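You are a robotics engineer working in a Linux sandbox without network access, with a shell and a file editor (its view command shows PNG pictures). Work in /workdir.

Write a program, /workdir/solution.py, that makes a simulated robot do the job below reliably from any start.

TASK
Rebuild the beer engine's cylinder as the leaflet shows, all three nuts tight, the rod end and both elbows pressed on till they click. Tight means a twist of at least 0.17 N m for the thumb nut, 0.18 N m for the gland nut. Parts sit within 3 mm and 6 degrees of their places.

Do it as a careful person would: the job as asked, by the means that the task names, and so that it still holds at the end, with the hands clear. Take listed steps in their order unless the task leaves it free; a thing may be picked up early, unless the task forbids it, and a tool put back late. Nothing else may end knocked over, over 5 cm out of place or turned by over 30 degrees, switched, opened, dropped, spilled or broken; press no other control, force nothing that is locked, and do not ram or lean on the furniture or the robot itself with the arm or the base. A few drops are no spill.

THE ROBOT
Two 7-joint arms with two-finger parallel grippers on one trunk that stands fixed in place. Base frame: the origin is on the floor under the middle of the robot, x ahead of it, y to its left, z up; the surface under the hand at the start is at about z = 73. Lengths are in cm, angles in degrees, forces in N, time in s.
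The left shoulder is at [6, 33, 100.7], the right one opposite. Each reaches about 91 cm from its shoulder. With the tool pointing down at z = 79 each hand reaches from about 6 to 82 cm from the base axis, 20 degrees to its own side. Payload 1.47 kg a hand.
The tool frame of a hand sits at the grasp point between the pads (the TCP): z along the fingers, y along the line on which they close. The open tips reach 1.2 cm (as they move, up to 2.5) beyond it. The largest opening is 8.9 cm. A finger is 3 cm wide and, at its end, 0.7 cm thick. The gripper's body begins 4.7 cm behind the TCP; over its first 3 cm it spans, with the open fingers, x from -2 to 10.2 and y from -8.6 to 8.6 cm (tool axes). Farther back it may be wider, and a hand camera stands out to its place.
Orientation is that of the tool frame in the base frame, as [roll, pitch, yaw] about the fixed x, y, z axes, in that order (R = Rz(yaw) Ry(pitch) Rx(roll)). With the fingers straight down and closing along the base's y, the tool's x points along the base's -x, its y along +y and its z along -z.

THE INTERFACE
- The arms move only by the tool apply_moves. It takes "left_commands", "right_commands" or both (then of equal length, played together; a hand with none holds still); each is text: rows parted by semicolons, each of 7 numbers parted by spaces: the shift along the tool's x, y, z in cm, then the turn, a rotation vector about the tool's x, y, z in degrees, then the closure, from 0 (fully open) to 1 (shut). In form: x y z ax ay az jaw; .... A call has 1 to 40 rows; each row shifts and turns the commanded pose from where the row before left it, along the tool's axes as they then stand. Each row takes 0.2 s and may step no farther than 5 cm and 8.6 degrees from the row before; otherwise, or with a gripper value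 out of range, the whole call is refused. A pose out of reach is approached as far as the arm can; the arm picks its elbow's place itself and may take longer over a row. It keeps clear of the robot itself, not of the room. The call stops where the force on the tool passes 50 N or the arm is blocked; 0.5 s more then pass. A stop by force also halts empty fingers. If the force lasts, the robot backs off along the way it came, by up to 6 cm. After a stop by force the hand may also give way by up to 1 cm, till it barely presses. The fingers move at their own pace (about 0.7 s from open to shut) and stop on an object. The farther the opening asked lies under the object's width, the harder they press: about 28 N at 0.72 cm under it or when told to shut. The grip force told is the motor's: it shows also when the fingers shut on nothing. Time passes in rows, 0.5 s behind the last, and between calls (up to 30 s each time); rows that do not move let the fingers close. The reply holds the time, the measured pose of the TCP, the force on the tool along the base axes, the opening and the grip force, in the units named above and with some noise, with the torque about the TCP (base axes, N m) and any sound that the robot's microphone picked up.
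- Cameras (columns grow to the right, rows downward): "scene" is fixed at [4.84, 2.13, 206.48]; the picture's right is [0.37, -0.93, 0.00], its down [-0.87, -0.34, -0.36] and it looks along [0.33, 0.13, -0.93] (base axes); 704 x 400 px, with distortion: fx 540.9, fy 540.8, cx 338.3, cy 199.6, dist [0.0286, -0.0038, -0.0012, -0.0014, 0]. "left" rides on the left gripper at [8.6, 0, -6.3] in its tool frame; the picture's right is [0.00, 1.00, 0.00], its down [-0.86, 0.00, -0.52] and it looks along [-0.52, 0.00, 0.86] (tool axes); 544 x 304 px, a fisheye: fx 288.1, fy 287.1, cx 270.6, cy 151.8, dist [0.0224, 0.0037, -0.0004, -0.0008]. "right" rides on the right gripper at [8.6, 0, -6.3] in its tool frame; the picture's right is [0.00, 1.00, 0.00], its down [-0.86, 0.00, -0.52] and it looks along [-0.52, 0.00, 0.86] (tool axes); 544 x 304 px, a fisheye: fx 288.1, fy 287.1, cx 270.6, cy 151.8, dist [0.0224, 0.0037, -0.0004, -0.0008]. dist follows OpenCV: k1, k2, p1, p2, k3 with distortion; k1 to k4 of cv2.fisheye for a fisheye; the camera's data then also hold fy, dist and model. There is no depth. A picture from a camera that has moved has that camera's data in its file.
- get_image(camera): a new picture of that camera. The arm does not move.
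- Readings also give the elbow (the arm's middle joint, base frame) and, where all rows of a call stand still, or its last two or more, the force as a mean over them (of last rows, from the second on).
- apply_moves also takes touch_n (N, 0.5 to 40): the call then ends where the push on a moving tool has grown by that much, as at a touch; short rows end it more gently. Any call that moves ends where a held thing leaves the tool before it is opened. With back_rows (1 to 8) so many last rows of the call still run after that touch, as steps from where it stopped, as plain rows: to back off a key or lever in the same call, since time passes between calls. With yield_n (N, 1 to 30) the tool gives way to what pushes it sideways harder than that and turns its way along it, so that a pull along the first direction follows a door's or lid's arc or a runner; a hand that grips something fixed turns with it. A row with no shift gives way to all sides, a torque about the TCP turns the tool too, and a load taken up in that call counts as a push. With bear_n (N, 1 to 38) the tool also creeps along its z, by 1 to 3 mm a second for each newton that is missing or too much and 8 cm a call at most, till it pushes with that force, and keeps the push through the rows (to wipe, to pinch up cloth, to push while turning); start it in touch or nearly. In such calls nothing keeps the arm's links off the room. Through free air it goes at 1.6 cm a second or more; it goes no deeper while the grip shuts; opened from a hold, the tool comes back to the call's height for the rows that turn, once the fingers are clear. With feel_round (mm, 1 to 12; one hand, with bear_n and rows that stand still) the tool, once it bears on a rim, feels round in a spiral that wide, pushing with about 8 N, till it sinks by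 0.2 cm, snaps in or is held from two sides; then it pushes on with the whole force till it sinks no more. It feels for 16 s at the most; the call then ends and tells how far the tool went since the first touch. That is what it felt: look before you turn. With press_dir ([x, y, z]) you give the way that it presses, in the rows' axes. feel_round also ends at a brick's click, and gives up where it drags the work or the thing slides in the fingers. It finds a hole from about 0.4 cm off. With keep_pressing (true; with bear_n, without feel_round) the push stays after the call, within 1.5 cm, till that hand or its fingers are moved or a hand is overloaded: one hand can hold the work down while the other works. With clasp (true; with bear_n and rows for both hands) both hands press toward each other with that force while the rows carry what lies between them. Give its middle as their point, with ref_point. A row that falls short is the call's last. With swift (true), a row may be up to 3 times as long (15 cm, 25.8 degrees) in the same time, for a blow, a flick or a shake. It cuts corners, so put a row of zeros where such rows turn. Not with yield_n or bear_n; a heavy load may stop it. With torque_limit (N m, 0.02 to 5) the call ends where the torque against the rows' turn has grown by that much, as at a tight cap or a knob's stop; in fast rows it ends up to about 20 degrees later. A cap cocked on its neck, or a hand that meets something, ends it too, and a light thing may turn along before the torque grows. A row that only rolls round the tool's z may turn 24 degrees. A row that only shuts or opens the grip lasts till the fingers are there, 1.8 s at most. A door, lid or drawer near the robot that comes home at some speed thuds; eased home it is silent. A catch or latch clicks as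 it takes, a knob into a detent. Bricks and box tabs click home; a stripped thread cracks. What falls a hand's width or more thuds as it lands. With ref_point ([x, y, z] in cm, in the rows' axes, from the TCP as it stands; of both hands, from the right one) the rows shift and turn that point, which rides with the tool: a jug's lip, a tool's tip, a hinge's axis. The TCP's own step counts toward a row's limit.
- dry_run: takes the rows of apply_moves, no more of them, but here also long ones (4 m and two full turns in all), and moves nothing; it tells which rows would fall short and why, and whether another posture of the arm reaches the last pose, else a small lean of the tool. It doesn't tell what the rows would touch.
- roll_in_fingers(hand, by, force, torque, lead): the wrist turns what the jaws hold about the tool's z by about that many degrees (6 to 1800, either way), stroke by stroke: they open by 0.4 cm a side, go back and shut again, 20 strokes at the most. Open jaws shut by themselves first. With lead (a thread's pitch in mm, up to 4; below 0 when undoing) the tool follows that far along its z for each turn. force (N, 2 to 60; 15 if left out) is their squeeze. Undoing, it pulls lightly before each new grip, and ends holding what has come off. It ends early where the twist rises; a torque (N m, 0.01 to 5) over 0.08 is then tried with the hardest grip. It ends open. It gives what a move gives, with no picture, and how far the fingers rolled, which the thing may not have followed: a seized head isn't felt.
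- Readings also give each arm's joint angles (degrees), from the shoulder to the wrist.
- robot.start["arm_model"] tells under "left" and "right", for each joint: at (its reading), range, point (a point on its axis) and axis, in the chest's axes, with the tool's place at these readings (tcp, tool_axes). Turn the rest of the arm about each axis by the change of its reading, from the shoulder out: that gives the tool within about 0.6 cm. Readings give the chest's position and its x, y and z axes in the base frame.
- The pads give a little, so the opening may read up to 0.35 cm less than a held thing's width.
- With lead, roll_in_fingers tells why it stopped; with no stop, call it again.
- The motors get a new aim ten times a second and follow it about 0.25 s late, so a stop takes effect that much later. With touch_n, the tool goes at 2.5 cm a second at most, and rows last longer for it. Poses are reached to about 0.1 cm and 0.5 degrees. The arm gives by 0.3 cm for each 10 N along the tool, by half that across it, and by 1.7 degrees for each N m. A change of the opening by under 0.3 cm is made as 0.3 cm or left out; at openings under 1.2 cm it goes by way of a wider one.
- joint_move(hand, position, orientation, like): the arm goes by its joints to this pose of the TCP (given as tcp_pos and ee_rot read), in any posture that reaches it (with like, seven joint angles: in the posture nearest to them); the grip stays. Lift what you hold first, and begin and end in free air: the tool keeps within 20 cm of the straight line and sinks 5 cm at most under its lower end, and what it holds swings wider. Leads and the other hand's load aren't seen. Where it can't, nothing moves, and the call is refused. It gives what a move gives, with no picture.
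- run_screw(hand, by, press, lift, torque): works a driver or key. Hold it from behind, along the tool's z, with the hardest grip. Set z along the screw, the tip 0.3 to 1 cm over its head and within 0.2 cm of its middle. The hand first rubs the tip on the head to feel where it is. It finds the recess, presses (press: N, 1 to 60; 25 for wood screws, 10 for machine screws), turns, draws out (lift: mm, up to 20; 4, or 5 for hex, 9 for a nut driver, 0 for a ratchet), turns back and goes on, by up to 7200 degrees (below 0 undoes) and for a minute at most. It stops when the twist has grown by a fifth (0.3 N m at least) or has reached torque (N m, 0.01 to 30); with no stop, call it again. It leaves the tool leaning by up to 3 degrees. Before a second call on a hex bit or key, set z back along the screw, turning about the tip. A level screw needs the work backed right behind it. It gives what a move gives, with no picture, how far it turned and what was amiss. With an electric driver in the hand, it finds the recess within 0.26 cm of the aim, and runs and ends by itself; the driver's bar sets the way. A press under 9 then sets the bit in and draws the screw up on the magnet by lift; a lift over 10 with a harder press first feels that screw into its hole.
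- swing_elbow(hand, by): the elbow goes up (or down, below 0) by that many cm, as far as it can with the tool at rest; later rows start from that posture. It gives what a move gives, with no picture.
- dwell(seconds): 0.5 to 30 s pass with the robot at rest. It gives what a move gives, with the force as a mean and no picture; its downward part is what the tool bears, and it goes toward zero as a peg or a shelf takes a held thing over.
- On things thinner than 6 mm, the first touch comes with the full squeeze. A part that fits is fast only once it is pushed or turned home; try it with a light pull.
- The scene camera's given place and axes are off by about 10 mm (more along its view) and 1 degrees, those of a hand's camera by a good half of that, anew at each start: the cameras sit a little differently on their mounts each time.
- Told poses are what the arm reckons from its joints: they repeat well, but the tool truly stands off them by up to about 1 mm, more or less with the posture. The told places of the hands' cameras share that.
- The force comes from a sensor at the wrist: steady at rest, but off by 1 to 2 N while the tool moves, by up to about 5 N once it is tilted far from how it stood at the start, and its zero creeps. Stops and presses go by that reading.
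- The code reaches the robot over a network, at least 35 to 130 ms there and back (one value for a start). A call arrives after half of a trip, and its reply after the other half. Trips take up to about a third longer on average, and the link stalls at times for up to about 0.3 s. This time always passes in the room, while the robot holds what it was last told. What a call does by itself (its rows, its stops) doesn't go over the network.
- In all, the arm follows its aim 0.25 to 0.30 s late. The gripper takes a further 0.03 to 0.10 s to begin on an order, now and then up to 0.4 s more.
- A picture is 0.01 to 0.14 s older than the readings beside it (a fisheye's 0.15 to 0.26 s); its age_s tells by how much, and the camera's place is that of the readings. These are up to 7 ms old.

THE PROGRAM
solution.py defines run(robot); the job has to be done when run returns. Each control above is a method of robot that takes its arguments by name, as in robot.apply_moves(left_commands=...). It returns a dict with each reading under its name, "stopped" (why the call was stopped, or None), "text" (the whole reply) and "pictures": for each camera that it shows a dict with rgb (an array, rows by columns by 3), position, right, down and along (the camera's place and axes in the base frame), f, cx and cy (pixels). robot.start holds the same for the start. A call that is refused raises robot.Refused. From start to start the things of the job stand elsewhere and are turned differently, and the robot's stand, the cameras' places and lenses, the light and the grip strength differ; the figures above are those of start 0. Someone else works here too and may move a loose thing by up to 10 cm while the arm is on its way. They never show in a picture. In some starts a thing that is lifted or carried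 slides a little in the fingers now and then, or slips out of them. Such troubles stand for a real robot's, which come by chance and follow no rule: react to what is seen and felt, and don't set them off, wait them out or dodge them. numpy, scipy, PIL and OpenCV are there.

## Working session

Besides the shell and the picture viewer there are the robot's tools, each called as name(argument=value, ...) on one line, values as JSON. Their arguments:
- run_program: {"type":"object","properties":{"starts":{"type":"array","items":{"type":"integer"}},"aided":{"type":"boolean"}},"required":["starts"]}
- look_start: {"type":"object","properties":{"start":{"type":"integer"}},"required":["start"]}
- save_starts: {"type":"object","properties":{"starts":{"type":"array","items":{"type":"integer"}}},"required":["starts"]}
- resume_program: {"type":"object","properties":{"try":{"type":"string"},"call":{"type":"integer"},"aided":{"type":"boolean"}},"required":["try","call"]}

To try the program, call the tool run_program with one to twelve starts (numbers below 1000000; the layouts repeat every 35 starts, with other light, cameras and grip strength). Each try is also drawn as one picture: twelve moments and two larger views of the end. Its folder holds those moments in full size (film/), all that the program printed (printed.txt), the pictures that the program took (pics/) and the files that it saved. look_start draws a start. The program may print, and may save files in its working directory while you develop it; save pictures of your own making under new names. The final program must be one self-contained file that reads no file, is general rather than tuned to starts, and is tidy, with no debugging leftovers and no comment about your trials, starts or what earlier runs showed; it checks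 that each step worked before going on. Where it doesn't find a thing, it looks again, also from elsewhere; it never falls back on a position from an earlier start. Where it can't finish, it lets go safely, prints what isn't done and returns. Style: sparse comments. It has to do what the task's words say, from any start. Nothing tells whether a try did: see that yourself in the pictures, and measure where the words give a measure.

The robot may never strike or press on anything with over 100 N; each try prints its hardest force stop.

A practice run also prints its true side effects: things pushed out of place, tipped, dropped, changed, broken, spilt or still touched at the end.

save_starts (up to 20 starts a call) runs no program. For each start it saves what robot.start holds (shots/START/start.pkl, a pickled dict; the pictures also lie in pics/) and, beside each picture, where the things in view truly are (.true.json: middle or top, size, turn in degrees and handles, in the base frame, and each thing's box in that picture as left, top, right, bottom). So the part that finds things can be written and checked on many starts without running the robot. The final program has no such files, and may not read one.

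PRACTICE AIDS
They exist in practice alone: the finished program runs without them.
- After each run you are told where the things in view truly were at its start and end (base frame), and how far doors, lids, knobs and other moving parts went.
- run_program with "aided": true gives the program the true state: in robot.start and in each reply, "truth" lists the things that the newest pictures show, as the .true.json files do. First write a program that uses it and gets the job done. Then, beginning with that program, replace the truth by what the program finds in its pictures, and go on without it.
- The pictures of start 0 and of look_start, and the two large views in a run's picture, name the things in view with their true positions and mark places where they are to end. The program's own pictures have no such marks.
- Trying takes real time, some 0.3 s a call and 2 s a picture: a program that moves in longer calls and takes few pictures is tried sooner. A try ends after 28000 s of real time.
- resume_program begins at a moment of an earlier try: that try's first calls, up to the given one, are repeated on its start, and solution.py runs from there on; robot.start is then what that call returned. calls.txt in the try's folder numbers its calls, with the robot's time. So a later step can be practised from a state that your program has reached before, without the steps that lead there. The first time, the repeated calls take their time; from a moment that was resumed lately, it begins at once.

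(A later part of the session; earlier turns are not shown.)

```bash
cd /workdir; cat src/j_handle.py
```

```text
# ---------------------------------------------------------------- taking and seating parts

ROD_TIP = [Lathe([(17.5, 0.5), (20.82, 0.5), (PISTON_TALL, 0.33)], rims=[(20.82, 0.5)])]
HARDEST = 40.0


class Handler(Planner):
    def screens(self, part, near=None):
        return screens_at(part.centre if near is None else near[:3, 3], [t for t in self.things if t is not part])

    def refit(self, part, shots):
        """Corrects a loose part's pose from near; False if it is not there."""
        how = dict(reaches=(9, 7, 5, 4, 3, 2, 2, 1.5), screens=self.screens(part))
        if self.standing(part):
            fits = [judged_fit(shots, part, T, (0.1, 0.03, 1, 8), **how) for T in spout_ways(shots, part, part.pose)]
            fit = max(fits, key=lambda f: f.merit)
        else:
            fit = resting_fit(shots, part, part.pose, **how)
        if fit.count < 15 or fit.merit < part.faint:
            return False
        part.pose = fit.pose
        return True

    def standing(self, part):
        return part.name.endswith("elbow") and part.pose[2, 2] > 0.9

    def close_on(self, hand, part, grip, take):
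        """Goes from the hovering pose to take and closes; False if the part is not between the fingers."""
        hand.go(take @ shift(z=-CLOSE))
        near = take @ shift(z=-0.6)
        reply = hand.follow(glide(hand.aim, near, step=0.4) + glide(near, take, step=0.15), still=1, touch_n=4)
        if not reply["stopped"] or hand.off(take)[0] < 0.25 + 0.15 * grip.grounded:
            if grip.grounded:
                hand.slide(-0.5 * UP, 0.07, touch_n=3)
                hand.slide(0.1 * UP, still=1)
            hand.jaws(grip.width - SQUEEZES.get(part.name, 0.9))
            least = max(grip.width - 0.35 - 0.25 * (part.name in SQUEEZES), 0.2)
            if least < hand.opening < grip.width + 0.3 and hand.reading("grasp_force") > 1:
                hand.way = grip
                hand.held, hand.grip, hand.clasp = part, inv(hand.pose) @ take @ inv(grip.pose), hand.opening
                hand.grip[1, 3] = inv(grip.pose)[1, 3]
                part.pose = None
                return True
            hand.jaws(grip.gap)
        hand.go(take @ shift(z=-HOVER))
        return False

    def grasp(self, part, move):
        """Looks at the part from near, closes on it and lifts it a little; False if that came to nothing."""
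        hand, grip = move.hand, move.grip
        hand.other.park()
        hand.jaws(grip.gap)
        hand.travel(move.take @ shift(z=-HOVER))
        take, shots = move.take, []
        for distance in (HOVER, CLOSE):
            if shots:
                hand.go(take @ shift(z=-distance), still=2)
            shots.append(hand.shoot())
            there = self.refit(part, shots[-1:]) and (len(shots) == 1 or self.refit(part, shots))
            take = min((T @ grip.pose for T in part.variants(part.pose, 1)), key=lambda T: abs(T - move.take)[:3, :3].sum())
            if not there or norm(take[:3, 3] - move.take[:3, 3]) > 0.9 or between(take[:3, 1], move.take[:3, 1]) > 10:
                hand.go(move.take @ shift(z=-HOVER))
                if not there:
                    self.seek([part])
                return False
        part.tries.append(take)
        if not self.close_on(hand, part, grip, take):
            return False
        hand.slide(3 * UP, still=1)
        hand.check_hold()
        part.tries.clear()
        return True

    def pick_up(self, part, choose):
        """Takes a part by the move that choose gives, and returns that move; a cramped part is dragged clear first."""
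        for _ in range(9):
            move = choose() if len(part.tries) < 4 else None
            if not move:
                self.drag_clear(part)
            elif self.grasp(part, move):
                return move
        raise Trouble(f"the {part.name} could not be taken")

    def look_at_hold(self, hand, shot):
        """Corrects how the part sits in the fingers: it can slide and turn in the plane of the pads."""
        part, pads = hand.held, (tip_reach(hand.opening) - 0.7) * UP

        def held(x):
            return frame(pads + x[:3], turn((x[5], x[3], 0))) @ frame(-pads) @ hand.grip @ spin(z=x[4])

        view = inv(shot.place()) @ shot.tool
        sight = part.sight(shot, lambda x: view @ held(x), self.screens(part, shot.tool))

        def fitted(start, play, reaches):
            fit = Fit([sight], start, (play, 0.02, play, 18 * play, 4 * (not part.round), 3 * play * start.any()), reaches)
            fit.merit = fit.share * math.sqrt(0.1 + colour_match([shot], part, shot.tool @ held(fit.x)))
            return fit

        kept, slid = fitted(np.zeros(6), 0.03, (4, 3, 2, 2, 1.5)), fitted(np.zeros(6), 0.3, (10, 8, 6, 4, 3, 2, 2, 1.5))
        best, long = slid if slid.share > kept.share + 0.12 else kept, part.name in ("piston", "barrel")
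        if (kept if long else best).share < 0.5:
            down = unit(shot.tool[2, :3] * (-1, 0, -1))
            starts = [np.r_[far * down, angle, 0, 0] for far in np.arange(0, 3.1, 0.6) for angle in range(-24, 25, 3 if long else 12)]
            fits = [fitted(x, 0.3, (8, 6, 4, 3, 2, 2, 1.5)) for x in starts
                    if finger_depth(part.balls(held(x))[:, :3], hand.opening - 1).min() < 0.05]
            least = max(1.25 * (kept if long else best).merit + 0.08, best.merit + 0.02)
            best = max([f for f in fits if f.count > 0.6 * best.count and f.merit > least], key=lambda f: f.merit, default=best)
        hand.grip = held(best.x)

    def look_at_seat(self, hand, shot, host):
        """The bottom end's frame as this hand now finds it, shifted to suit the thing that takes the part."""
        held = [(hand.held.solids, shot.tool @ hand.grip)] if hand.held and hand.held.name != "barrel" else []
        base, reaches = hand.base, (4, 3, 2, 2, 1.5)
        fit = level_fit([shot], BOTTOM_END, base, (0.1, 0.1, 0.04, 0.2), reaches, screens=held + self.screens(self.base))
        if fit.count > 60 and fit.share > 0.35:
            base = fit.pose
        hosts = [p for p in self.parts if p.name == "top end" and not p.loose and p is not host]
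        for host in hosts * bool(shot.tool[2, 3] > BENCH + 16 and apart(shot.tool, base) < 14) + [host] * bool(host):
            solids = ROD_TIP if host.name == "piston" else host.solids
            fit = level_fit([shot], solids, base @ inv(self.base.pose) @ host.pose, (0.1, 0.1, 0.02, 0.3 * (not host.round)),
                            reaches, screens=held + self.screens(host))
            if fit.count > 20 and fit.share > 0.35:
                base = fit.pose @ inv(host.pose) @ self.base.pose
        return base

    def lower(self, hand, goal, seat):
        """Lowers the part, slowly where it can catch, until it touches; gives the height left."""
        z, poses = hand.aim[2, 3] - goal[2, 3], []
        aside, top = (hand.aim - goal)[:3, 3] * (1, 1, 0), min(z, max(seat.catches, default=z) - 1.5)
        while z > seat.release - 0.12:
            z -= 0.1 if any(-0.15 < z - edge < 0.65 for edge in (*seat.catches, seat.release)) else 0.4
            poses.append(frame(z * UP + aside * ramp(z, top - 3, top)) @ goal)
        hand.follow(poses, still=2, touch_n=3)
        hand.check_hold()
        return hand.pose[2, 3] - goal[2, 3]

    def sidestep(self, hand, goal):
        """Bears lightly on the rim that a wide part has met and steps away from it; False if it bears all round."""
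        for _ in range(6):
            if hand.push[2] < 4:
                hand.slide(-0.07 * UP, still=3)
        lever = 100 * np.cross(UP, hand.moment((hand.pose @ hand.grip)[:3, 3])) / max(hand.push[2], 1)
        if hand.push[2] < 4:
            return True
        if norm(lever) < 0.8:
            return False
        goal[:3, 3] -= 0.13 * unit(lever)
        hand.go(above(goal, hand.aim[2, 3] - goal[2, 3] + 0.6), 0.3)
        hand.tare()
        return True

    def feel(self, hand, force=9):
        """Feels round for the hole on whose rim the part stands."""
        down = hand.pose[:3, :3].T @ -UP
        hand.play([hand.row()] * 2, bear_n=force, feel_round=3, press_dir=[round(float(v), 4) for v in down])
        hand.check_hold()

    def press(self, hand, home, limit=HARDEST, click=False):
        """Pushes straight down, giving way sideways, until the tool bears at the height home or it has clicked."""
        clicks, firm = self.clicks, 14
        for _ in range(50):
            push, left = hand.push, hand.pose[2, 3] - home
            if self.clicks > clicks or push[2] > limit or left < -0.5 or left < 0.1 and push[2] > firm and not click:
                break
            step = min(np.clip(left, 0.3, 0.5), 0.025 * (limit + 4 - push[2]), 6 / max(push[2], 1))
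            if hand.slide((0.008 * push[0], 0.008 * push[1], -step), still=2, bound=True)["stopped"]:
                break
            if hand.pose[2, 3] - home < left - 0.12:
                firm = max(firm, hand.push[2] + 10)
        left = hand.pose[2, 3] - home
        hand.relax()
        return self.clicks > clicks or left < (0.05 if click else 0.2)

    def bring(self, move):
        """Carries the held part over its seat, aims it and lowers it past all catches; gives the tool's seated pose."""
        hand, seat = move.hand, move.seat
        for attempt in range(3):
            over = above(hand.base @ move.end @ inv(hand.grip), seat.rise + 1)
            if attempt:
                hand.slide((over[2, 3] - hand.aim[2, 3]) * UP, still=2)
            else:
                hand.travel(over)
            hand.check_hold()
            shot = hand.shoot()
            self.look_at_hold(hand, shot)
            end = self.look_at_seat(hand, shot, seat.host) @ move.end
            over = above(end @ inv(hand.grip), seat.rise + 1)
            if np.greater(hand.off(over), (1.2, 5)).any():
                hand.travel(over)
                self.look_at_hold(hand, hand.shoot())
            goal = end @ inv(hand.grip)
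            aside = np.zeros(3) if seat.aside is None else hand.base[:3, :3] @ seat.aside
            hand.settle(frame(aside + seat.rise * UP) @ goal)
            hand.tare()
            if self.enter(hand, goal, seat):
                return goal
        raise Trouble(f"the {hand.held.name} does not go in")

    def enter(self, hand, goal, seat):
        """Lowers the part past all catches and feels for the way where it meets one; False if it stays out or tips."""
        wide, searched = hand.held.name in ("barrel", "piston"), False
        for _ in range(7 if wide else len(seat.catches) + 1):
            height = self.lower(hand, goal, seat)
            if height < seat.inside or hand.held.name == "piston flap":
                break
            searched = True
            if wide and self.sidestep(hand, goal):
                continue
            if seat.force and height < min(seat.catches) + 0.2:
                self.press(hand, goal[2, 3] + seat.inside - 0.3, seat.force)
            if hand.pose[2, 3] - goal[2, 3] > max(height - 0.2, seat.inside):
                self.feel(hand, seat.force or 9)
                hand.relax()
            if seat.aside is None or height < max(seat.catches) - 1.5:
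                goal[:2, 3] = hand.pose[:2, 3]
            if hand.pose[2, 3] - goal[2, 3] > max(height - 0.15, seat.inside):
                return False
        if hand.pose[2, 3] - goal[2, 3] > seat.inside:
            return False
        axis = hand.grip[:3, 2]
        if searched and hand.held.name != "barrel":
            self.look_at_hold(hand, hand.shoot())
        return between(hand.grip[:3, 2], axis) < (3 if wide else 10)

    def let_go(self, move):
        """Opens the fingers and backs off; the part is taken to be on its seat."""
        hand = move.hand
        hand.held.pose, hand.held = self.base.pose @ move.end, None
        hand.jaws(move.grip.slack)
        hand.back_off()

    def height_in(self, part, seat):
        """How far above its seat a part stands that is on its way in; infinite for any other."""
        D = inv(self.base.pose @ seat.poses[0]) @ part.pose
        inside = norm(D[:2, 3]) < 0.5 and D[2, 2] > 0.97 and -1 < D[2, 3] < max(seat.catches, default=1)
        return D[2, 3] if inside else math.inf

    def deliver(self, part, seat):
        """Brings the part into its seat, by way of other places if need be; the hand still holds it."""
        part.seat, height = seat, self.height_in(part, seat)
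        if height < math.inf:
            move, take = self.retake(part, seat)
            goal = above(take, -height)
            if height > 0.3 and not self.enter(move.hand, goal, seat):
                raise Trouble(f"the {part.name} does not go in")
            return move, goal
        for _ in range(7):
            move = self.pick_up(part, lambda: self.next_move(part, seat))
            goal = self.bring(move)
            if move.seat is seat:
                return move, goal
            self.let_go(move)
        raise Trouble(f"the {part.name} gets no nearer to its seat")

    def look_near(self, hand, part, elsewhere=False):
        """A picture of a fitted part, from another pose if asked or if the present one shows too little of it."""
        P = part.balls()[::1 + len(part.skin) // 60, :3]
        P = P[P[:, 2] > part.centre[2]]
        screens, eye = self.screens(part), carry(hand.pose, CAMERA)

        def shown(T):
            return (1 - screened(screens, P, carry(T, CAMERA)).mean()) * (norm(carry(T, CAMERA) - eye) >= 8 * elsewhere)

        enough = 0.85 if part.name.endswith("elbow") else 0.5
        if shown(hand.pose) < enough:
            yaws = lean_and_yaw(hand.pose)[1] + np.arange(-160, 181, 20)
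            views = hand.viewpoints(part.centre, (17, 21, 27), yaws, (-30, -15, 0, 15, 30))
            views.sort(key=lambda v: v[0][0] / 8 + sum(hand.off(v[1])) / 100 - v[2] - 6 * min(shown(v[1]), enough + 0.1))
            for _, pose, _ in views[:3]:
                if shown(pose) > shown(hand.pose) and hand.plan(pose) is not None:
                    hand.travel(pose)
                    break
        return hand.shoot()

    def rod_tip(self, piston):
        """Looks how the piston leans in the barrel; gives how far its rod's tip stands off the axis."""
        tip = carry(self.base.pose, (0, 0, FLOOR + PISTON_TALL))
        hand = min(self.workers, key=lambda h: norm(h.pose[:3, 3] - tip))
        hand.other.park()
        shots, yaw = [], lean_and_yaw(hand.pose)[1]
        for _ in range(2):
            views = hand.viewpoints(tip, (13, 16), yaw + np.arange(-160, 181, 20), (-15, 0, 15))
            views.sort(key=lambda v: v[0][0] / 8 + abs(abs(v[0][1] - yaw) - 80 * len(shots)) / 60 - v[2])
            pose = next((pose for _, pose, _ in views[:5] if hand.plan(pose) is not None), None)
            if pose is not None:
                hand.travel(pose)
                shots, yaw = shots + [hand.shoot()], lean_and_yaw(pose)[1]

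        def leaning(x):
            return shift(z=FLOOR) @ frame(R=swing(UP, (x[0], x[1], PISTON_TALL)))

        sights = [Sight(s, ROD_TIP, lambda x, view=inv(s.place()) @ self.look_at_seat(hand, s, None): view @ leaning(x))
                  for s in shots]
        fits = [Fit(sights, x, (0.3, 0.3)) for x in product((0.01, -0.4, 0.4, -0.8, 0.8), repeat=2) if shots]
        fit = max(fits, key=lambda f: f.share - 0.05 * norm(f.x), default=None)
        if fit is None or fit.share < 0.35:
            raise Trouble("the piston rod is not to be seen")
        piston.pose = self.base.pose @ leaning(fit.x)
        return np.r_[fit.x, 0]

    def misfit(self, hand, part, shots, heights=(0,), play=0.05):
        """How a part near its seat differs from its pose; None if the shots do not show it."""
        pose = self.look_at_seat(hand, shots[-1], None) @ inv(self.base.pose) @ part.pose
        starts = [above(pose, z) for z in heights]
        if self.standing(part):
            starts = [T for start in starts for T in spout_ways(shots, part, start)]
        fits = [judged_fit(shots, part, T, (play, 0.4, 3, 8), reaches=(8, 6, 4, 3, 2, 2, 1.5), screens=self.screens(part))
                for T in starts]
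        fit = max(fits, key=lambda f: f.merit * min(f.count, 40) - 0.3 * abs(f.pose[2, 3] - pose[2, 3]))
        return inv(pose) @ fit.pose if fit.merit > part.faint and fit.count > 15 else None

    def locate(self, hand, part):
        """Looks from two sides for a part all along the way into its seat; gives how it differs from its pose."""
        hand.other.park()
        shots = [self.look_near(hand, part, True) for _ in range(2)]
        off = self.misfit(hand, part, shots, np.arange(0, part.seat.rise + 0.5, 0.6), 0.3)
        part.lost = off is None
        if part.lost:
            raise Trouble(f"the {part.name} is not on its seat")
        return off

    def check(self, hand, part, play=0.25):
        """Looks whether the part sits as its pose says; gives how it differs from that."""
        def good(off):
            return off is not None and abs(off[2, 3]) < play and norm(off[:2, 3]) < 0.3 and between(off[:3, 2], UP) < 5 + 8 * play

        off = self.misfit(hand, part, [self.look_near(hand, part)])
        if not good(off):
            off = self.locate(hand, part)
        if not good(off):
            part.pose = part.pose @ off
            raise Trouble(f"the {part.name} does not sit right")
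        return off

    def touch(self, part, opening, top):
        """Sets the finger tips, that far apart, on the point top of a part; gives the hand and its pose for that."""
        choices = []
        for hand, pitch in product(self.workers, (0, 15, -15, 30, -34, 40, 50, 66)):
            point = carry(inv(self.base.pose), top)
            tools = [hand.base @ Grip(opening, point, yaw, pitch, (-1.4 * np.sign(pitch), 0)).pose for yaw in range(0, 360, 15)]
            scores = self.approaches(hand, part, tools, opening)
            choices.append((scores.max() - abs(pitch) / 45, hand, tools[scores.argmax()]))
        score, hand, tool = max(choices, key=lambda c: c[0])
        if score < BARRED / 2:
            raise Trouble(f"no way to press the {part.name}")
        hand.other.park()
        hand.jaws(opening)
        hand.travel(above(tool, 1.8) @ shift(z=-HOVER))
        tool = self.look_at_seat(hand, hand.shoot(), None) @ inv(hand.base) @ tool
        hand.go(above(tool, 1.8), 1)
        hand.tare()
        hand.go(tool, 0.15, still=2, touch_n=3)
        return hand, tool

    def tamp(self, part, opening, top, click=False):
        """Presses a part home with the finger tips; top is the height of its upper face."""
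        hand, tool = self.touch(part, opening, carry(part.pose, top * UP))
        home = self.press(hand, tool[2, 3], click=click)
        hand.go(above(tool, 1.8))
        hand.go(above(tool, 1.8) @ shift(z=-HOVER), still=2)
        return hand, home

    def drag_clear(self, part):
        """Draws a low part away from what is close by, with the finger tips bearing on it, and looks for it anew."""
        own, others = part.balls(), self.balls([part])
        others = others[(others[:, 2] > own[:, 2].min() + 0.25) & (cdist(others[:, :3], [part.centre])[:, 0] < 10)]
        part.tries, part.lost = [], True

        def room(by):
            return min(cdist(own[:, :2] + by[:2], others[:, :2]).min(initial=2.5), self.from_edge(own[:, :3] + by).min() - 0.5)

        way = max((turn((0, 0, a))[:, 0] for a in range(0, 360, 10)), key=lambda w: sum(room(t * w) / t for t in (0.5, 1, 2, 3)))
        if np.ptp(own[:, 2]) > (3.4 if part.tilt > 45 else 2.7) or room(2.5 * way) < min(room(0 * way) + 0.5, 2):
            raise Trouble(f"no grip for the {part.name}")
        crest = own[own[:, 2] > own[:, 2].max() - 0.15, :3]
        top = crest.mean(0) if part.tilt > 45 else crest[(crest @ way).argmax()]
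        hand, tool = self.touch(part, 0, top)
        down = (tool[:3, :3].T @ -UP).round(4).tolist()
        hand.follow([hand.aim] * 4 + glide(hand.aim, frame(2.5 * way) @ hand.aim, step=0.2), 1, bear_n=4, press_dir=down)
        hand.slide(2 * UP)
        hand.back_off()
        self.seek([part])

    def retake(self, part, seat):
        """Takes hold of a part that sits on its seat; gives the move and the tool's pose."""
        move = self.choose(part, seat)
        if move is None:
            raise Trouble(f"no grip for the {part.name}")
        pose = inv(self.base.pose) @ part.pose
        hand, place = move.hand, (above(move.end, pose[2, 3] - move.end[2, 3]) if part.round else pose) @ move.grip.pose
        hand.other.park()
        hand.jaws(move.grip.gap)
        hand.travel(hand.base @ place @ shift(z=-HOVER))
        take = self.look_at_seat(hand, hand.shoot(), None) @ place
        hand.tare()
        if not self.close_on(hand, part, move.grip, take):
            part.lost = True
            raise Trouble(f"the {part.name} is not on its seat")
        return move, take

    def set_down(self, hand):
        """Puts what the hand holds on a free place."""
        part, best = hand.held, None
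        poses = [spot @ T for spot in self.free_spots(part) for T in rests(part, 30)]
        seats = [Seat(poses)] if poses else []
        for seat in seats + ([self.holes(part)] if part.name.endswith("elbow") else []):
            score, end = self.seats(hand, part, hand.way, seat)
            if score > (BARRED / 2 if best is None else best.score):
                best = Move(score, hand, hand.way, None, seat, end)
        if best is None:
            raise Trouble(f"no place to put the {part.name} down")
        self.bring(best)
        self.let_go(best)

    def draw_off(self, hand):
        """Lifts what the hand holds straight up until it is clear of the cylinder; False if it does not come along."""
        hand.play([hand.row()] * 3)
        pose = hand.pose @ hand.grip
        balls = np.vstack([t.balls() for t in self.things if t.pose is not None and not t.loose and t is not self.leaflet])
        under = balls[cdist(balls[:, :2], pose[None, :2, 3])[:, 0] < np.hypot(*hand.held.skin[:, :2].T).max()]
        rise = max([BENCH + 1, *under[:, 2]]) + 1.5 - hand.held.balls(pose)[:, 2].min()
        if hand.holds() and rise > 0 and hand.slide(rise * UP, still=2, touch_n=25)["stopped"]:
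            hand.relax()
            return False
        return hand.holds()

    def empty(self, hand):
        """Sets down what the hand holds, or notes that it has gone."""
        if hand.held and self.draw_off(hand):
            self.set_down(hand)
        if hand.held:
            part, hand.held = hand.held, None
            part.pose, part.lost = frame((*(hand.pose @ hand.grip)[:2, 3], BENCH)), True
            hand.jaws(max(hand.way.gap, hand.opening))
            hand.slide(hand.pose[:3, 2] * -3, 1, still=2, touch_n=10)

    def recover(self):
        """Empties the hands after a mishap, and looks for what is lost."""
        for hand in self.hands:
            self.empty(hand)
        for part in (p for p in self.parts if p.lost and p.seat and p.pose is not None):
            seated = self.base.pose @ part.seat.poses[0]
            if apart(part.pose, seated) < 6:
                part.pose = seated
                with suppress(Trouble):
                    part.pose = seated @ self.locate(min(self.workers, key=lambda h: apart(h.pose, seated)), part)
        self.seek([p for p in self.parts if p.lost])
```

```bash
cd /workdir; cat src/g_cell.py src/h_grips.py src/i_plan.py
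```

```text
# ---------------------------------------------------------------- the workplace

def bottom_end_near(shot, pose):
    """The best fit of the bottom end in one shot, within some cm of the pose."""
    best = None
    for x, y in sorted(product((0, -2, 2, -4, 4), repeat=2), key=norm)[:21]:
        fit = level_fit([shot], BOTTOM_END, shift(x, y) @ pose, (2, 2, 0.5, 3), (12, 10, 8, 6, 4, 3, 2, 1.5))
        best = fit if best is None or fit.share > best.share else best
        if best.share > 0.55 or best.count < 60:
            break
    return best


def calibrate(shots, pose):
    """Fits the mount of a hand's camera together with the bottom end's pose as that hand finds it."""
    def posed(x):
        return nudged(pose, np.r_[x[6:9], 0, 0, x[9]])

    mount = shots[0].mount
    x, told = np.r_[mount, 0, 0, 0, 0], np.zeros(10)
    spread = [0.6, 0.6, 1, 0.6, 0.6, 0.6, 2, 2, 0.04, 3]
    sights = [Sight(s, BOTTOM_END, lambda x, s=s: inv(s.place(x[:6])) @ posed(x)) for s in shots]
    for s in sights:
        alone = bottom_end_near(s.shot, pose)
        s.outline(x)
        s.target = s.shot.pixel(carry(alone.pose, s.P))
        s.weight = np.full(len(s.P), float(alone.share > 0.36 and alone.count > 120))
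    x = Fit(sights, x, spread, (6, 4), told, matched=True).x
    sights += [Sight(s, BLOCK, lambda x, s=s: inv(s.place(x[:6])) @ posed(x) @ shift(BLOCK_X)) for s in shots]
    x = Fit(sights, x, spread, (5, 4, 3, 2), told).x
    sights += [Sight(s, FINGER_EDGES, lambda x, s=s: inv(s.place(x[:6])) @ s.tool, clear=True, masked=False)
               for s in shots]
    fit = Fit(sights, x, spread, (5, 4, 3, 2, 2, 1.5, 1.5), told)
    mount[:] = fit.x[:6]
    for s in shots:
        s.mask_fingers()
    fit.pose = posed(fit.x)
    return fit


class Cell:
    def __init__(self, robot):
        self.robot, self.reply = robot, robot.start
        chest = frame(self.reply["chest position"], np.array(self.reply["chest axes"], float).T)
        self.hands = [Hand(self, name, robot.start["arm_model"][name], chest) for name in HANDS]
        self.workers, self.clicks = [], 0
        self.chance = np.random.default_rng(0)
        self.floor = BENCH + 24
        self.plan = self.top = None
        self.base, self.block = Thing("bottom end", BOTTOM_END), Thing("block", BLOCK)
        self.leaflet, self.tower = Thing("leaflet", LEAFLET, gap=1.0), Thing("finished cylinder", TOWER)
        self.parts = [Thing(name) for name in LOOKS for _ in range(1 + (name in ("barrel seal", "thumb nut")))]
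        self.things = [self.base, self.block, self.leaflet] + self.parts + [self.tower]

    def call(self, name, **arguments):
        reply = getattr(self.robot, name)(**arguments)
        if "left_tcp_pos" in reply:
            self.reply = reply
        heard = reply["text"].partition("heard:")[2].partition("\n")[0]
        self.clicks += "click" in heard or "snap" in heard
        return reply

    def balls(self, skip=()):
        if self.base.pose is None:
            return np.zeros((0, 4))
        furniture = np.c_[carry(self.base.pose, FURNITURE[:, :3]), FURNITURE[:, 3]]
        return np.vstack([t.balls() for t in self.things if t.pose is not None and t not in skip] + [furniture])

    def from_wall(self, P):
        return np.full(len(P), WALL) if self.base.pose is None else WALL - carry(inv(self.base.pose), P)[:, 0]

    def headroom(self):
        """The height of the TCP that clears the tall parts while they are loose, wherever they stand."""
        return BENCH + max([p.skin[:, 2].max() + 4 for p in self.parts if p.loose and p.pose is not None] + [0])

    def overview(self):
        return Shot(self.call("get_image", camera="scene")["pictures"]["scene"], np.zeros(6))

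    def find_bottom_end(self):
        pictures = self.robot.start["pictures"]
        shots = [Shot(pictures["scene"], np.zeros(6))] + [Shot(pictures[h.name], h.mount, h.pose) for h in self.hands]
        for hand, shot in zip(self.hands, shots[1:]):
            hand.glare = shot.glare
        fit = spot_bottom_end(shots)
        if fit.share < 0.5:
            for hand in self.hands:
                hand.park()
            fit = spot_bottom_end([self.overview()] + [hand.shoot() for hand in self.hands])
        if fit.share < 0.4:
            raise Trouble("the bottom end is not to be seen")
        self.base.pose = frame((*fit.pose[:2, 3], BENCH), fit.pose[:3, :3])

    def look_down(self, hand, target, yaw, pitch=0):
        """A picture of the target from above the tallest things, taken as nearly as asked."""
        yaw = heading(target - hand.chain.shoulder) + hand.side * yaw
        yaws = yaw + np.arange(-45, 46, 15)
        views = hand.viewpoints(target, (30, 33, 36, 40, 44), yaws, np.arange(-10, 51, 10))
        views = [v for v in views if v[1][2, 3] > BENCH + 28]
        views.sort(key=lambda v: v[0][0] / 3 + abs(v[0][1] - yaw) / 12 + abs(v[0][2] - pitch) / 10 - 2 * v[2])
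        for _, pose, _ in views[:3]:
            if hand.plan(pose) is not None:
                with suppress(Trouble):
                    hand.travel(pose)
                return [hand.shoot()]
        return []

    def survey(self):
        self.find_bottom_end()
        self.workers = [h for h in self.hands if apart(frame(h.chain.shoulder), self.base.pose) < 80]
        shots = []
        for hand in self.workers:
            hand.other.park()
            mine = []
            for yaw, pitch in ((45, 0), (90, 20), (135, 0), (180, 20), (225, 10), (270, 20)):
                mine += self.look_down(hand, self.base.pose[:3, 3] + 4 * UP, yaw, pitch)
            for x, y, yaw in ((-14, -18, 180), (10, -18, 90), (10, 28, 90), (-14, 28, 180), (-12, 24, 45), (-12, -16, 45)):
                target = carry(self.base.pose, (x, y, 0))
                if self.nearest(target) is hand:
                    mine += self.look_down(hand, target, yaw, 15)
            fit = len(mine) > 2 and calibrate(mine, self.base.pose)
            if not fit or fit.share < 0.38:
                raise Trouble(f"the {hand.name} hand gets no good view of the bottom end")
            hand.glare = np.mean([s.glare for s in mine])
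            hand.base = self.base.pose = fit.pose
            shots += mine
        self.leaflet.pose = spot_leaflet(shots, self.base.pose).pose
        self.block.pose = level_fit(shots, BLOCK, self.base.pose @ shift(BLOCK_X), (0.5, 0.5, 0.02, 1)).pose
        self.plan = Plan(self.base.pose, (-36, 34), (-42, 58), 0.2)
        self.top = bench_top(shots, self.plan)
        self.identify(self.parts, shots)

    def nearest(self, target):
        return min(self.workers, key=lambda h: max(norm(h.chain.shoulder[:2] - target[:2]), 100 * h.glare))

    def identify(self, parts, shots, near=None, fallen=False):
        """Finds the parts in the shots; those that do not show are left without a pose."""
        allowed = cv2.dilate(self.top, np.ones((11, 11), np.uint8))
        if near is not None:
            allowed = allowed * (np.linalg.norm(self.plan.P[..., :2] - near[:2], axis=-1) < 18)
        for part in parts:
            part.pose = None
        self.plan.drape([self.base, self.block] + [p for p in self.parts if not p.loose] if fallen else [])
        for part in parts:
            for s in shots:
                s.mask_fingers()
                if part.name != "barrel":
                    s.mask_sheet(self.leaflet.pose, (-21.6, -0.3), (21.6, 30.5))
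            others = [t for t in self.things if t is not part and t is not self.leaflet]
            fits = [sighting(shots, self.plan, allowed, part, others, tumbled) for tumbled in {False, fallen}]
            fit = max(filter(None, fits), key=lambda f: f.merit, default=None)
            part.lost = fit is None or fit.merit < part.faint * (1.1 if near is None else 1.4)
            if not part.lost:
                part.pose = fit.pose
        tall = [p for p in self.parts if p.pose is None and p.name in ("piston", "barrel")]
        self.floor = BENCH + (24 if tall else 5 if any(p.pose is None for p in self.parts) else 0)

    def seek(self, parts):
        """Looks for parts round where they were, then all over the bench."""
        if not parts:
            return
        wide = [carry(self.base.pose, (x, y, 0)) for y in (-20, 8, 36) for x in (-14, 12)]
        last = parts[0].centre if len(parts) == 1 and parts[0].pose is not None else None
        shots, aside = [], self.chance.uniform(-30, 30)
        for near, targets, yaws in ((last, [last], (60, 150, 240)), (None, wide, (110, 220))):
            if not parts or targets[0] is None:
                continue
            self.floor = max(self.floor, BENCH + 24 * any(p.name in ("piston", "barrel") for p in parts))
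            for target in targets:
                hand = self.nearest(target)
                hand.other.park()
                for yaw in yaws:
                    shots += self.look_down(hand, np.r_[target[:2], BENCH], yaw + aside, 15)
            if shots:
                self.identify(parts, shots, near, fallen=True)
                parts = [p for p in parts if p.lost]
        if parts:
            raise Trouble("not found: " + ", ".join(p.name for p in parts))


# ---------------------------------------------------------------- ways to hold the parts

class Grip:
    """The tool's pose in a part's frame: the pads close on point, with pad = (x, distance from the tips) on it."""

    def __init__(self, width, point, yaw=0.0, pitch=0.0, pad=(0.0, 0.0), cost=0.0, play=1.1):
        R = (tool_pose((0, 0, 0), yaw) @ spin(y=pitch))[:3, :3]
        self.pose = frame(point - R @ (pad[0], 0, tip_reach(width) - pad[1]), R)
        self.width, self.gap, self.slack = width, width + play, max(width + 0.6, 1.25)
        self.pitch, self.cost, self.grounded = pitch, cost, False

    def low(self, pose):
        """The height of the fingers' lowest corner when the part has this pose."""
        T = pose @ self.pose
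        return carry(T, (0, 0, tip_reach(self.width)))[2] - 1.5 * abs(T[2, 0])


def tip_grip(width, low, pitch, yaw=0.0, cost=0.0):
    """A grip of something low, with the fingers' lowest corner at that height."""
    corner = -np.clip(pitch / 15, -1, 1) * (0.9 if abs(pitch) < 55 else 0.6)
    point = (low + (1.5 - abs(corner)) * math.sin(math.radians(abs(pitch)))) * UP
    return Grip(width, point, yaw, pitch, (corner, 0), cost + abs(pitch) / 45 + 0.15 * (pitch < 0))


def wall_grip(side, pitch):
    """A pinch of a barrel seal's wall, one finger inside it; pitched, only the pads' corners reach down."""
    if pitch == 0:
        return Grip(0.95, np.array([0, 2.46 * side, 0.15]))
    return Grip(0.56, np.array([0, 2.66 * side, 0.12]), 0, pitch, (-1.45, 0), pitch / 45, 1.2)


def lying_grips(part, pose, cramped=False):
    """Grips across and along a part that rests in this pose; cramped adds narrow, shallow and off-centre ones."""
    balls, found, pose = skin(part.solids, 0.15), [], part.variants(pose)[0]
    lying = abs(pose[2, 2]) < 0.6
    for yaw in (0, 180, 90, 270) if lying or not part.round else (0,):
        level = spin(z=-yaw - heading(pose[:3, 2 * lying])) @ frame(R=pose[:3, :3])
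        P, r = carry(level, balls[:, :3]), balls[:, 3]
        sides = [side * P[:, 1] + r for side in (1, -1)]
        faces = [P[reach > reach.max() - 0.06] for reach in sides]
        touch = np.mean([face.mean(0) for face in faces], 0)
        long = max(min(np.ptp(face[:, 0]) for face in faces) / 2 - 0.45, 0)
        width, ground = sides[0].max() + sides[1].max(), (P[:, 2] - r).min()
        slides = (0.9 + long) * np.array([0, 0.5, -0.5, 1, -1])
        ways = [(0.12, 0, 1.1)] + [(lift, slide, 0.55) for lift in (0.12, 0.4, 0.64) for slide in slides if cramped]
        for pitch, (lift, slide, play) in product(LEANS, ways) if width < 7 else ():
            slope, sense, height = math.tan(math.radians(abs(pitch))), np.sign(pitch), touch[2] - ground - lift
            aside = min(1.5, height * (1 / slope - slope) / 2)
            if slide:
                aside = np.clip(aside + slide, 0.3 - height * slope - long, min(2.6, (height - 0.25) / slope) + long)
            corner = np.array([touch[0] + sense * aside, (sides[0].max() - sides[1].max()) / 2, ground + lift])
            cost = abs(pitch) / 90 + 0.5 * (yaw % 180 > 0) + 1.5 * (lift - 0.12) + abs(slide) / (2 + 2 * long) + 1.1 - play
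            grip = Grip(width, corner, 0, pitch, (-1.5 * sense, 0), cost, play)
            bite = min(np.minimum(1.5 - abs(Q[:, 0]), tip_reach(width) - Q[:, 2]).max()
                       for Q in (carry(inv(grip.pose), face) for face in faces))
            grip.pose, grip.cost = inv(level) @ grip.pose, cost + 3 * max(0.4 - bite, 0)
            grip.pitch = between(grip.pose[:3, 2], -UP)
            own = part.balls(inv(grip.pose))
            if bite > 0.2 and height > 0.1 and (body_depth(own[:, :3], width) - own[:, 3]).min() > 0.1:
                found.append(grip)
    return found


def elbow_grips():
    """Lying, an elbow is held between spout and back, clear of its stem; standing, by the sides of its body."""
    found = []
    for side in (1, -1):
        up = turn((0, 0, 80 * side))[:, 0]
        for pitch in (55, 62, 70, 78, -25, -32, -40, -48):
            corner = 0.755 * side * np.cross(UP, up) - 0.7 * up + (0.72 + 3 * math.sin(math.radians(abs(pitch)))) * UP
            found.append(Grip(3.29, corner, heading(up) + 180 * (pitch < 0), pitch, (1.5 * np.sign(pitch), 0),
                              0.3 * (pitch < 0) + max(pitch - 62, 0) / 30))
            found[-1].grounded = True
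        for pitch in (63, 70):
            found.append(tip_grip(3.29, 1.25, pitch, 101 * side, 1.0))
            found[-1].pose[:3, 3] += turn((0, 0, 11 * side)) @ (-0.755, 0, 0)
    standing = (0, 10, -10, 20, -20, 30, -30, -34, -38, -42, 40, 50, 60, 66, 72)
    return found + [tip_grip(1.78, 1.3, pitch, yaw) for yaw in (0, 180) for pitch in standing]


def rod_end_grips(part):
    lying = [grip for grip in lying_grips(part, rests(part)[0]) if grip.width < 2 and grip.pitch < 90]
    for grip in lying:
        grip.cost = abs(grip.pitch - 50) / 60
    return lying + [tip_grip(1.88, 0.25, pitch) for pitch in PITCHES]


PITCHES = (0, 10, -10, 20, -20, 30, 40, 50)
LEANS = (1, 12, -12, 25, -25, 35, -35, -41, 45, 50, 55, 63)
WAISTS = {"inlet valve": (1.42, 1.8), "piston flap": (3.38, 0.12), "thumb nut": (2.43, 0.6),
          "rod seal": (1.76, 0.4), "gland nut": (3.36, 0.8)}
SQUEEZES = {"piston flap": 0.4, "rod seal": 0.45}


def grips(part):
    name = part.name
    if name in WAISTS:
        return [tip_grip(*WAISTS[name], pitch) for pitch in PITCHES]
    if name == "barrel seal":
        return [wall_grip(side, pitch) for side in (1, -1) for pitch in (0, 30, 40, 50, 58)]
    if name == "barrel":
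        return [Grip(5.38, 9.7 * UP, 0, p, (0, 1.3), abs(p) / 60, 1.6) for p in PITCHES + (-30, -40)]
    if name == "piston":
        return [Grip(1.0, z * UP, 0, p, (0, 2), abs(p) / 60 + (z - 16.8) / 2, 2.5)
                for z in (16.8, 19) for p in PITCHES + (-30, -40, 65)]
    if name == "top end":
        return [tip_grip(2.56, 2.6 - min(abs(pitch), 20) / 40, pitch, yaw, 0.4 * abs(math.sin(math.radians(yaw))))
                for yaw in range(0, 360, 30) for pitch in (0, 15, 30, 45)]
    return rod_end_grips(part) if name == "rod end" else elbow_grips()


class Seat:
    """Where a part goes, in the bottom end's frame.

    catches: heights above the seat at which the part meets an edge that it has to pass.
    release, rise: the heights above the seat at which it is let go and from which it is lowered.
    host: the thing that takes it, if not the bottom end. force: how hard it may be pushed past the last edge.
    aside: how far the topmost edge stands off the seat's axis. rolls: the turns that the part has to make there.
    """

    def __init__(self, poses, catches=(), release=0.0, rise=None, host=None, force=0, aside=None, rolls=(0,), allows=None):
        self.poses, self.catches, self.release, self.host, self.force = poses, catches, release, host, force
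        self.aside, self.rolls, self.allows = aside, rolls, allows or (lambda grip: True)
        self.worth = np.zeros(len(poses))
        self.rise = rise or max([release, *catches]) + 0.7
        self.inside = release + 0.3 if release > 5 else max(min(catches, default=9) - 0.25, min(release + 0.2, 0.4))


class Move:
    """A hand, a grip, the tool's pose for taking a part, and the part's pose on its seat."""

    def __init__(self, score, hand, grip, take, seat, end):
        self.score, self.hand, self.grip, self.take, self.seat, self.end = score, hand, grip, take, seat, end


# ---------------------------------------------------------------- choosing hand, grip and way

BARRED = -99.0
DROPS = {"thumb nut": (0, 0.6), "gland nut": (0, 0.6), "rod seal": (0.6, 1.3), "inlet valve": (0.3,)}


def alike(poses, T):
    return (abs(poses - T)[..., :3, :] @ (1, 1, 1, 0.15)).sum(-1) < 1.2


class Planner(Cell):
    def rate(self, hand, ways, opening, balls):
        """Scores ways (lists of tool poses) by the arm's ease and by the room round the hand."""
        ways = np.array(ways)
        scores = np.full(len(ways), BARRED)
        tips = ways[..., 2, 3] + ways[..., 2, 2] * tip_reach(opening)
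        lowest = (tips - 1.5 * abs(ways[..., 2, 0]) - opening / 2 * abs(ways[..., 2, 1])).min(1)
        near = balls[(np.linalg.norm(balls[:, :2] - ways[0, 0, :2, 3], axis=1) < 28) | (balls[:, 2] > BENCH + 8)]
        near = np.vstack([near, hand.other.column()])
        fair = (lowest > BENCH - 0.1) & (ways[:, 0, 2, 2] < 0.1)
        for T in hand.missed:
            fair &= ~alike(ways, T).any(1)
        tried = np.flatnonzero(fair)
        tried = tried[hand.clearance(ways[tried, 0], opening, near) > 0.08]
        if not len(tried):
            return scores
        q, short = hand.chain.solve(ways[tried].reshape(-1, 4, 4))
        eases = hand.chain.ease(q, short).reshape(len(tried), -1).min(1)
        for i, ease, postures in zip(tried, eases, q.reshape(len(tried), -1, 7)):
            if ease > 0 and np.ptp(postures[:, 6]) < 200:
                room = hand.clearance(ways[i], opening, near, postures).min()
                if room > 0.08:
                    scores[i] = min(ease, 1) + 1.2 * min(room, 0.8) + 0.1 * min(room, 2) - abs(postures[0, 6]) / 1000
        return scores - 2 * hand.glare

    def approaches(self, hand, part, tools, opening):
        """Scores tool poses at a part; one that has been tried in vain counts for less."""
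        ways = [[T, T @ shift(z=-2), T @ shift(z=-4.5), T @ shift(z=-HOVER), above(T, 3)] for T in tools]
        scores = self.rate(hand, ways, opening, self.balls([part]))
        return scores - 0.6 * sum(alike(np.array(tools), T) for T in part.tries)

    def takes(self, hand, part, grip, poses):
        """For each pose of the part, the score of taking it with this grip and the tool's best pose."""
        tools = np.array([part.variants(pose) for pose in poses]) @ grip.pose
        scores = self.approaches(hand, part, tools.reshape(-1, 4, 4), grip.gap).reshape(len(poses), -1)
        return scores.max(1), tools[np.arange(len(poses)), scores.argmax(1)]

    def seats(self, hand, part, grip, seat):
        """The score of seating the part with this grip, and the best of the seat's poses."""
        if not seat.allows(grip):
            return BARRED, None
        options = [(T, worth) for pose, worth in zip(seat.poses, seat.worth) if worth > BARRED / 2
                   for T in part.variants(pose)]
        heights = np.linspace(seat.release, seat.rise + 1, 2 + int((seat.rise - seat.release) / 2.5))
        ways = []
        for T, _ in options:
            T = hand.base @ T
            way = [above(T @ spin(z=roll) @ grip.pose, seat.release) for roll in seat.rolls]
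            ways.append(way + [above(T @ grip.pose, z) for z in heights] + [way[0] @ shift(z=-HOVER)])
        scores = self.rate(hand, ways, grip.slack, self.balls([part])) + [worth for _, worth in options]
        return scores.max(), options[scores.argmax()][0]

    def choose(self, part, seat, more=()):
        """The best single move that brings the part to the seat."""
        best = None
        for grip in sorted([*grips(part), *more], key=lambda g: g.cost):
            if best is not None and best.score > 4.3 + seat.worth.max() - grip.cost:
                break
            for hand in self.workers if seat.allows(grip) else ():
                taking, take = self.takes(hand, part, grip, [part.pose])
                if taking[0] > BARRED / 2:
                    seating, end = self.seats(hand, part, grip, seat)
                    score = taking[0] + seating - grip.cost
                    if score > (BARRED / 2 if best is None else best.score):
                        best = Move(score, hand, grip, take[0], seat, end)
        return best

    def ends(self, part, seat, among=None):
        """The hands and grips that can seat the part, with their scores."""
        found = [(hand, grip, self.seats(hand, part, grip, seat)[0] - grip.cost)
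                 for grip in (grips(part) if among is None else among) for hand in self.workers]
        return [f for f in found if f[2] > BARRED / 2]

    def stopover(self, part, seat, ends):
        """The seat, with each of its poses worth what the best move onward from it scores."""
        seat.worth = np.full(len(seat.poses), BARRED)
        for hand, grip, score in ends:
            seat.worth = np.maximum(seat.worth, self.takes(hand, part, grip, [hand.base @ T for T in seat.poses])[0] + score)
        return seat if seat.worth.max() > BARRED / 2 else None

    def holes(self, part):
        """The holes of the wooden block in which a part with a stem can stand to be gripped anew."""
        block = inv(self.base.pose) @ self.block.pose
        if part.name == "inlet valve":
            return Seat([block @ shift(z=BLOCK_TOP - 1.35)], release=1.9, host=self.block)
        poses = [block @ shift(0, y, BLOCK_TOP - STEM) @ spin(z=yaw)
                 for y in ((0,) if part.name == "inlet elbow" else (-6, 6)) for yaw in range(0, 360, 15)]
        return Seat(poses, [STEM], release=0.6, host=self.block)

    def from_edge(self, P):
        """How far inside the bench's edge the points lie."""
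        depth = cv2.distanceTransform(np.pad(self.top, 1), cv2.DIST_L2, 3) * self.plan.cell
        cells = ((P - self.plan.P[0, 0]) @ self.plan.origin[:3, :3]) / self.plan.cell + 1
        return sample(depth, cells[:, None, 1::-1])[:, 0]

    def free_spots(self, part, count=4):
        """Empty places on the bench, in the bottom end's frame, that the arms reach with ease."""
        P = self.plan.P[::10, ::10].reshape(-1, 3) * (1, 1, 0)
        inside, balls = self.from_edge(P), self.balls([part])[::3]
        room = cdist(P[:, :2], balls[:, :2]).min(1) - np.hypot(*part.skin[:, :2].T).max()
        far = np.array([np.linalg.norm(P[:, :2] - h.chain.shoulder[:2], axis=1) for h in self.workers])
        local = carry(inv(self.base.pose), P)
        score = np.minimum(room, 10) + np.minimum(inside, 10) / 2 - abs(far - 50).min(0) / 3 - np.maximum(far - 66, 0).max(0) / 2
        if part.pose is not None:
            score -= np.linalg.norm(P[:, :2] - part.centre[:2], axis=1) / 10
        score[(room < 3.5) | (inside < 3 + np.hypot(*part.skin[:, :2].T).max()) | (local[:, 0] > 12)] = BARRED
        spots = []
        while len(spots) < count and score.max() > BARRED:
            spots.append(shift(*local[score.argmax(), :2]))
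            score[np.linalg.norm(P - P[score.argmax()], axis=1) < 12] = BARRED
        return spots

    @staticmethod
    def bench_seat(poses, drop):
        def allows(grip):
            return any((T @ grip.pose)[2, 2] < -0.3 and grip.low(T) + drop > 0 for T in (poses[0], poses[-1]))

        return Seat(poses, release=drop, allows=allows)

    def stands(self, part, ends):
        """Places where a part can be put down the usual way up so that one of the ends can go on."""
        fallen = abs(part.tilt - between(rests(part)[0][:3, 2], UP)) > 25
        seats = (self.bench_seat([spot @ T for T in rests(part, 30)], drop) for spot in self.free_spots(part)
                 for drop in (DROPS.get(part.name, (0,)) if fallen else (0,)))
        if fallen and part.name == "inlet valve":
            seats = [self.holes(part)]
        return filter(None, (self.stopover(part, seat, ends) for seat in seats))

    def other_grips(self, part):
        """The grips of a lying part that a hand can apply where it lies."""
        return [grip for grip in (lying_grips(part, part.pose, True) if part.tilt > 20 else ())
                if any(self.takes(hand, part, grip, [part.pose])[0][0] > BARRED / 2 for hand in self.workers)]

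    def first_move(self, part, seats):
        more = self.other_grips(part)
        return next(filter(None, (self.choose(part, seat, more) for seat in seats)), None)

    def move_aside(self, part, ends):
        return self.first_move(part, self.stands(part, ends))

    def move_out(self, part):
        """A move that takes a part to an open place just as it lies."""
        balls = part.balls()
        rest = frame(-np.r_[part.centre[:2], (balls[:, 2] - balls[:, 3]).min()]) @ part.pose
        spots = [spot for spot in self.free_spots(part) if apart(self.base.pose @ spot, frame(part.centre)) > 6]
        return self.first_move(part, (self.bench_seat([spot @ spin(z=yaw) @ rest for yaw in range(0, 360, 30)], 0.1) for spot in spots))

    def move_halfway(self, part, ends):
        """A move that lays a fallen part on its side so that the next one can stand it up."""
        for tilt in (tilt for tilt in TUMBLES.get(part.name, ()) if 20 < tilt < 160):
            more, others = self.other_grips(part), self.balls([part])[::3, :3]
            sides = [T for T in rests(part, 30, True) if abs(between(T[:3, 2], UP) - tilt) < 1]
            ways, onward = sorted(lying_grips(part, sides[0], True), key=lambda g: (g.low(np.eye(4)) < -0.45, g.cost)), []
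            for seat in islice(self.stands(part, ends), 2):
                onward += self.ends(part, seat, [g for g in ways if g.pitch < 80 and seat.allows(g)][:20])
            for spot in self.free_spots(part):
                poses = [spot @ T for T in sides if cdist(part.balls(self.base.pose @ spot @ T)[::3, :3], others).min() > 2]
                side = poses and self.stopover(part, self.bench_seat(poses, DROPS.get(part.name, (0,))[-1]), onward)
                move = side and self.choose(part, side, more)
                if move:
                    return move
        return None

    def next_move(self, part, seat):
        """The move to the seat, or else to a place from which the seat can be reached."""
        if part.name.endswith("elbow") and part.pose[2, 2] < 0.9:
            seat = self.stopover(part, self.holes(part), self.ends(part, seat))
        if part.tilt > 120:
            part.flip()
        move = seat and self.choose(part, seat)
        if move or not seat:
            return move
        ends = self.ends(part, seat)
        move = self.move_aside(part, ends)
        if not move and 60 < part.tilt < 120 and part.flip():
            move = self.move_aside(part, ends)
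        return move or self.move_halfway(part, ends) or self.move_out(part)

    def in_the_way(self, part):
        """Whether the part lies on a flat one, or could hardly be taken once the cylinder stands."""
        for flat in self.parts:
            if flat is not part and flat.name in ("barrel seal", "piston flap") and part.centre[2] > flat.centre[2]:
                if cdist(part.balls()[:, :2], flat.pose[None, :2, 3]).min() < flat.solids[0].outline[0, 1] - 0.1:
                    return True
        if part.name in ("inlet valve", "barrel", "piston"):
            return False
        self.tower.pose = self.base.pose
        more = lying_grips(part, part.pose) if abs(part.pose[2, 2]) < 0.6 else []
        handy = any(self.takes(hand, part, grip, [part.pose])[0][0] > 0.9 for grip in grips(part) + more for hand in self.workers)
        self.tower.pose = None
        return not handy
```

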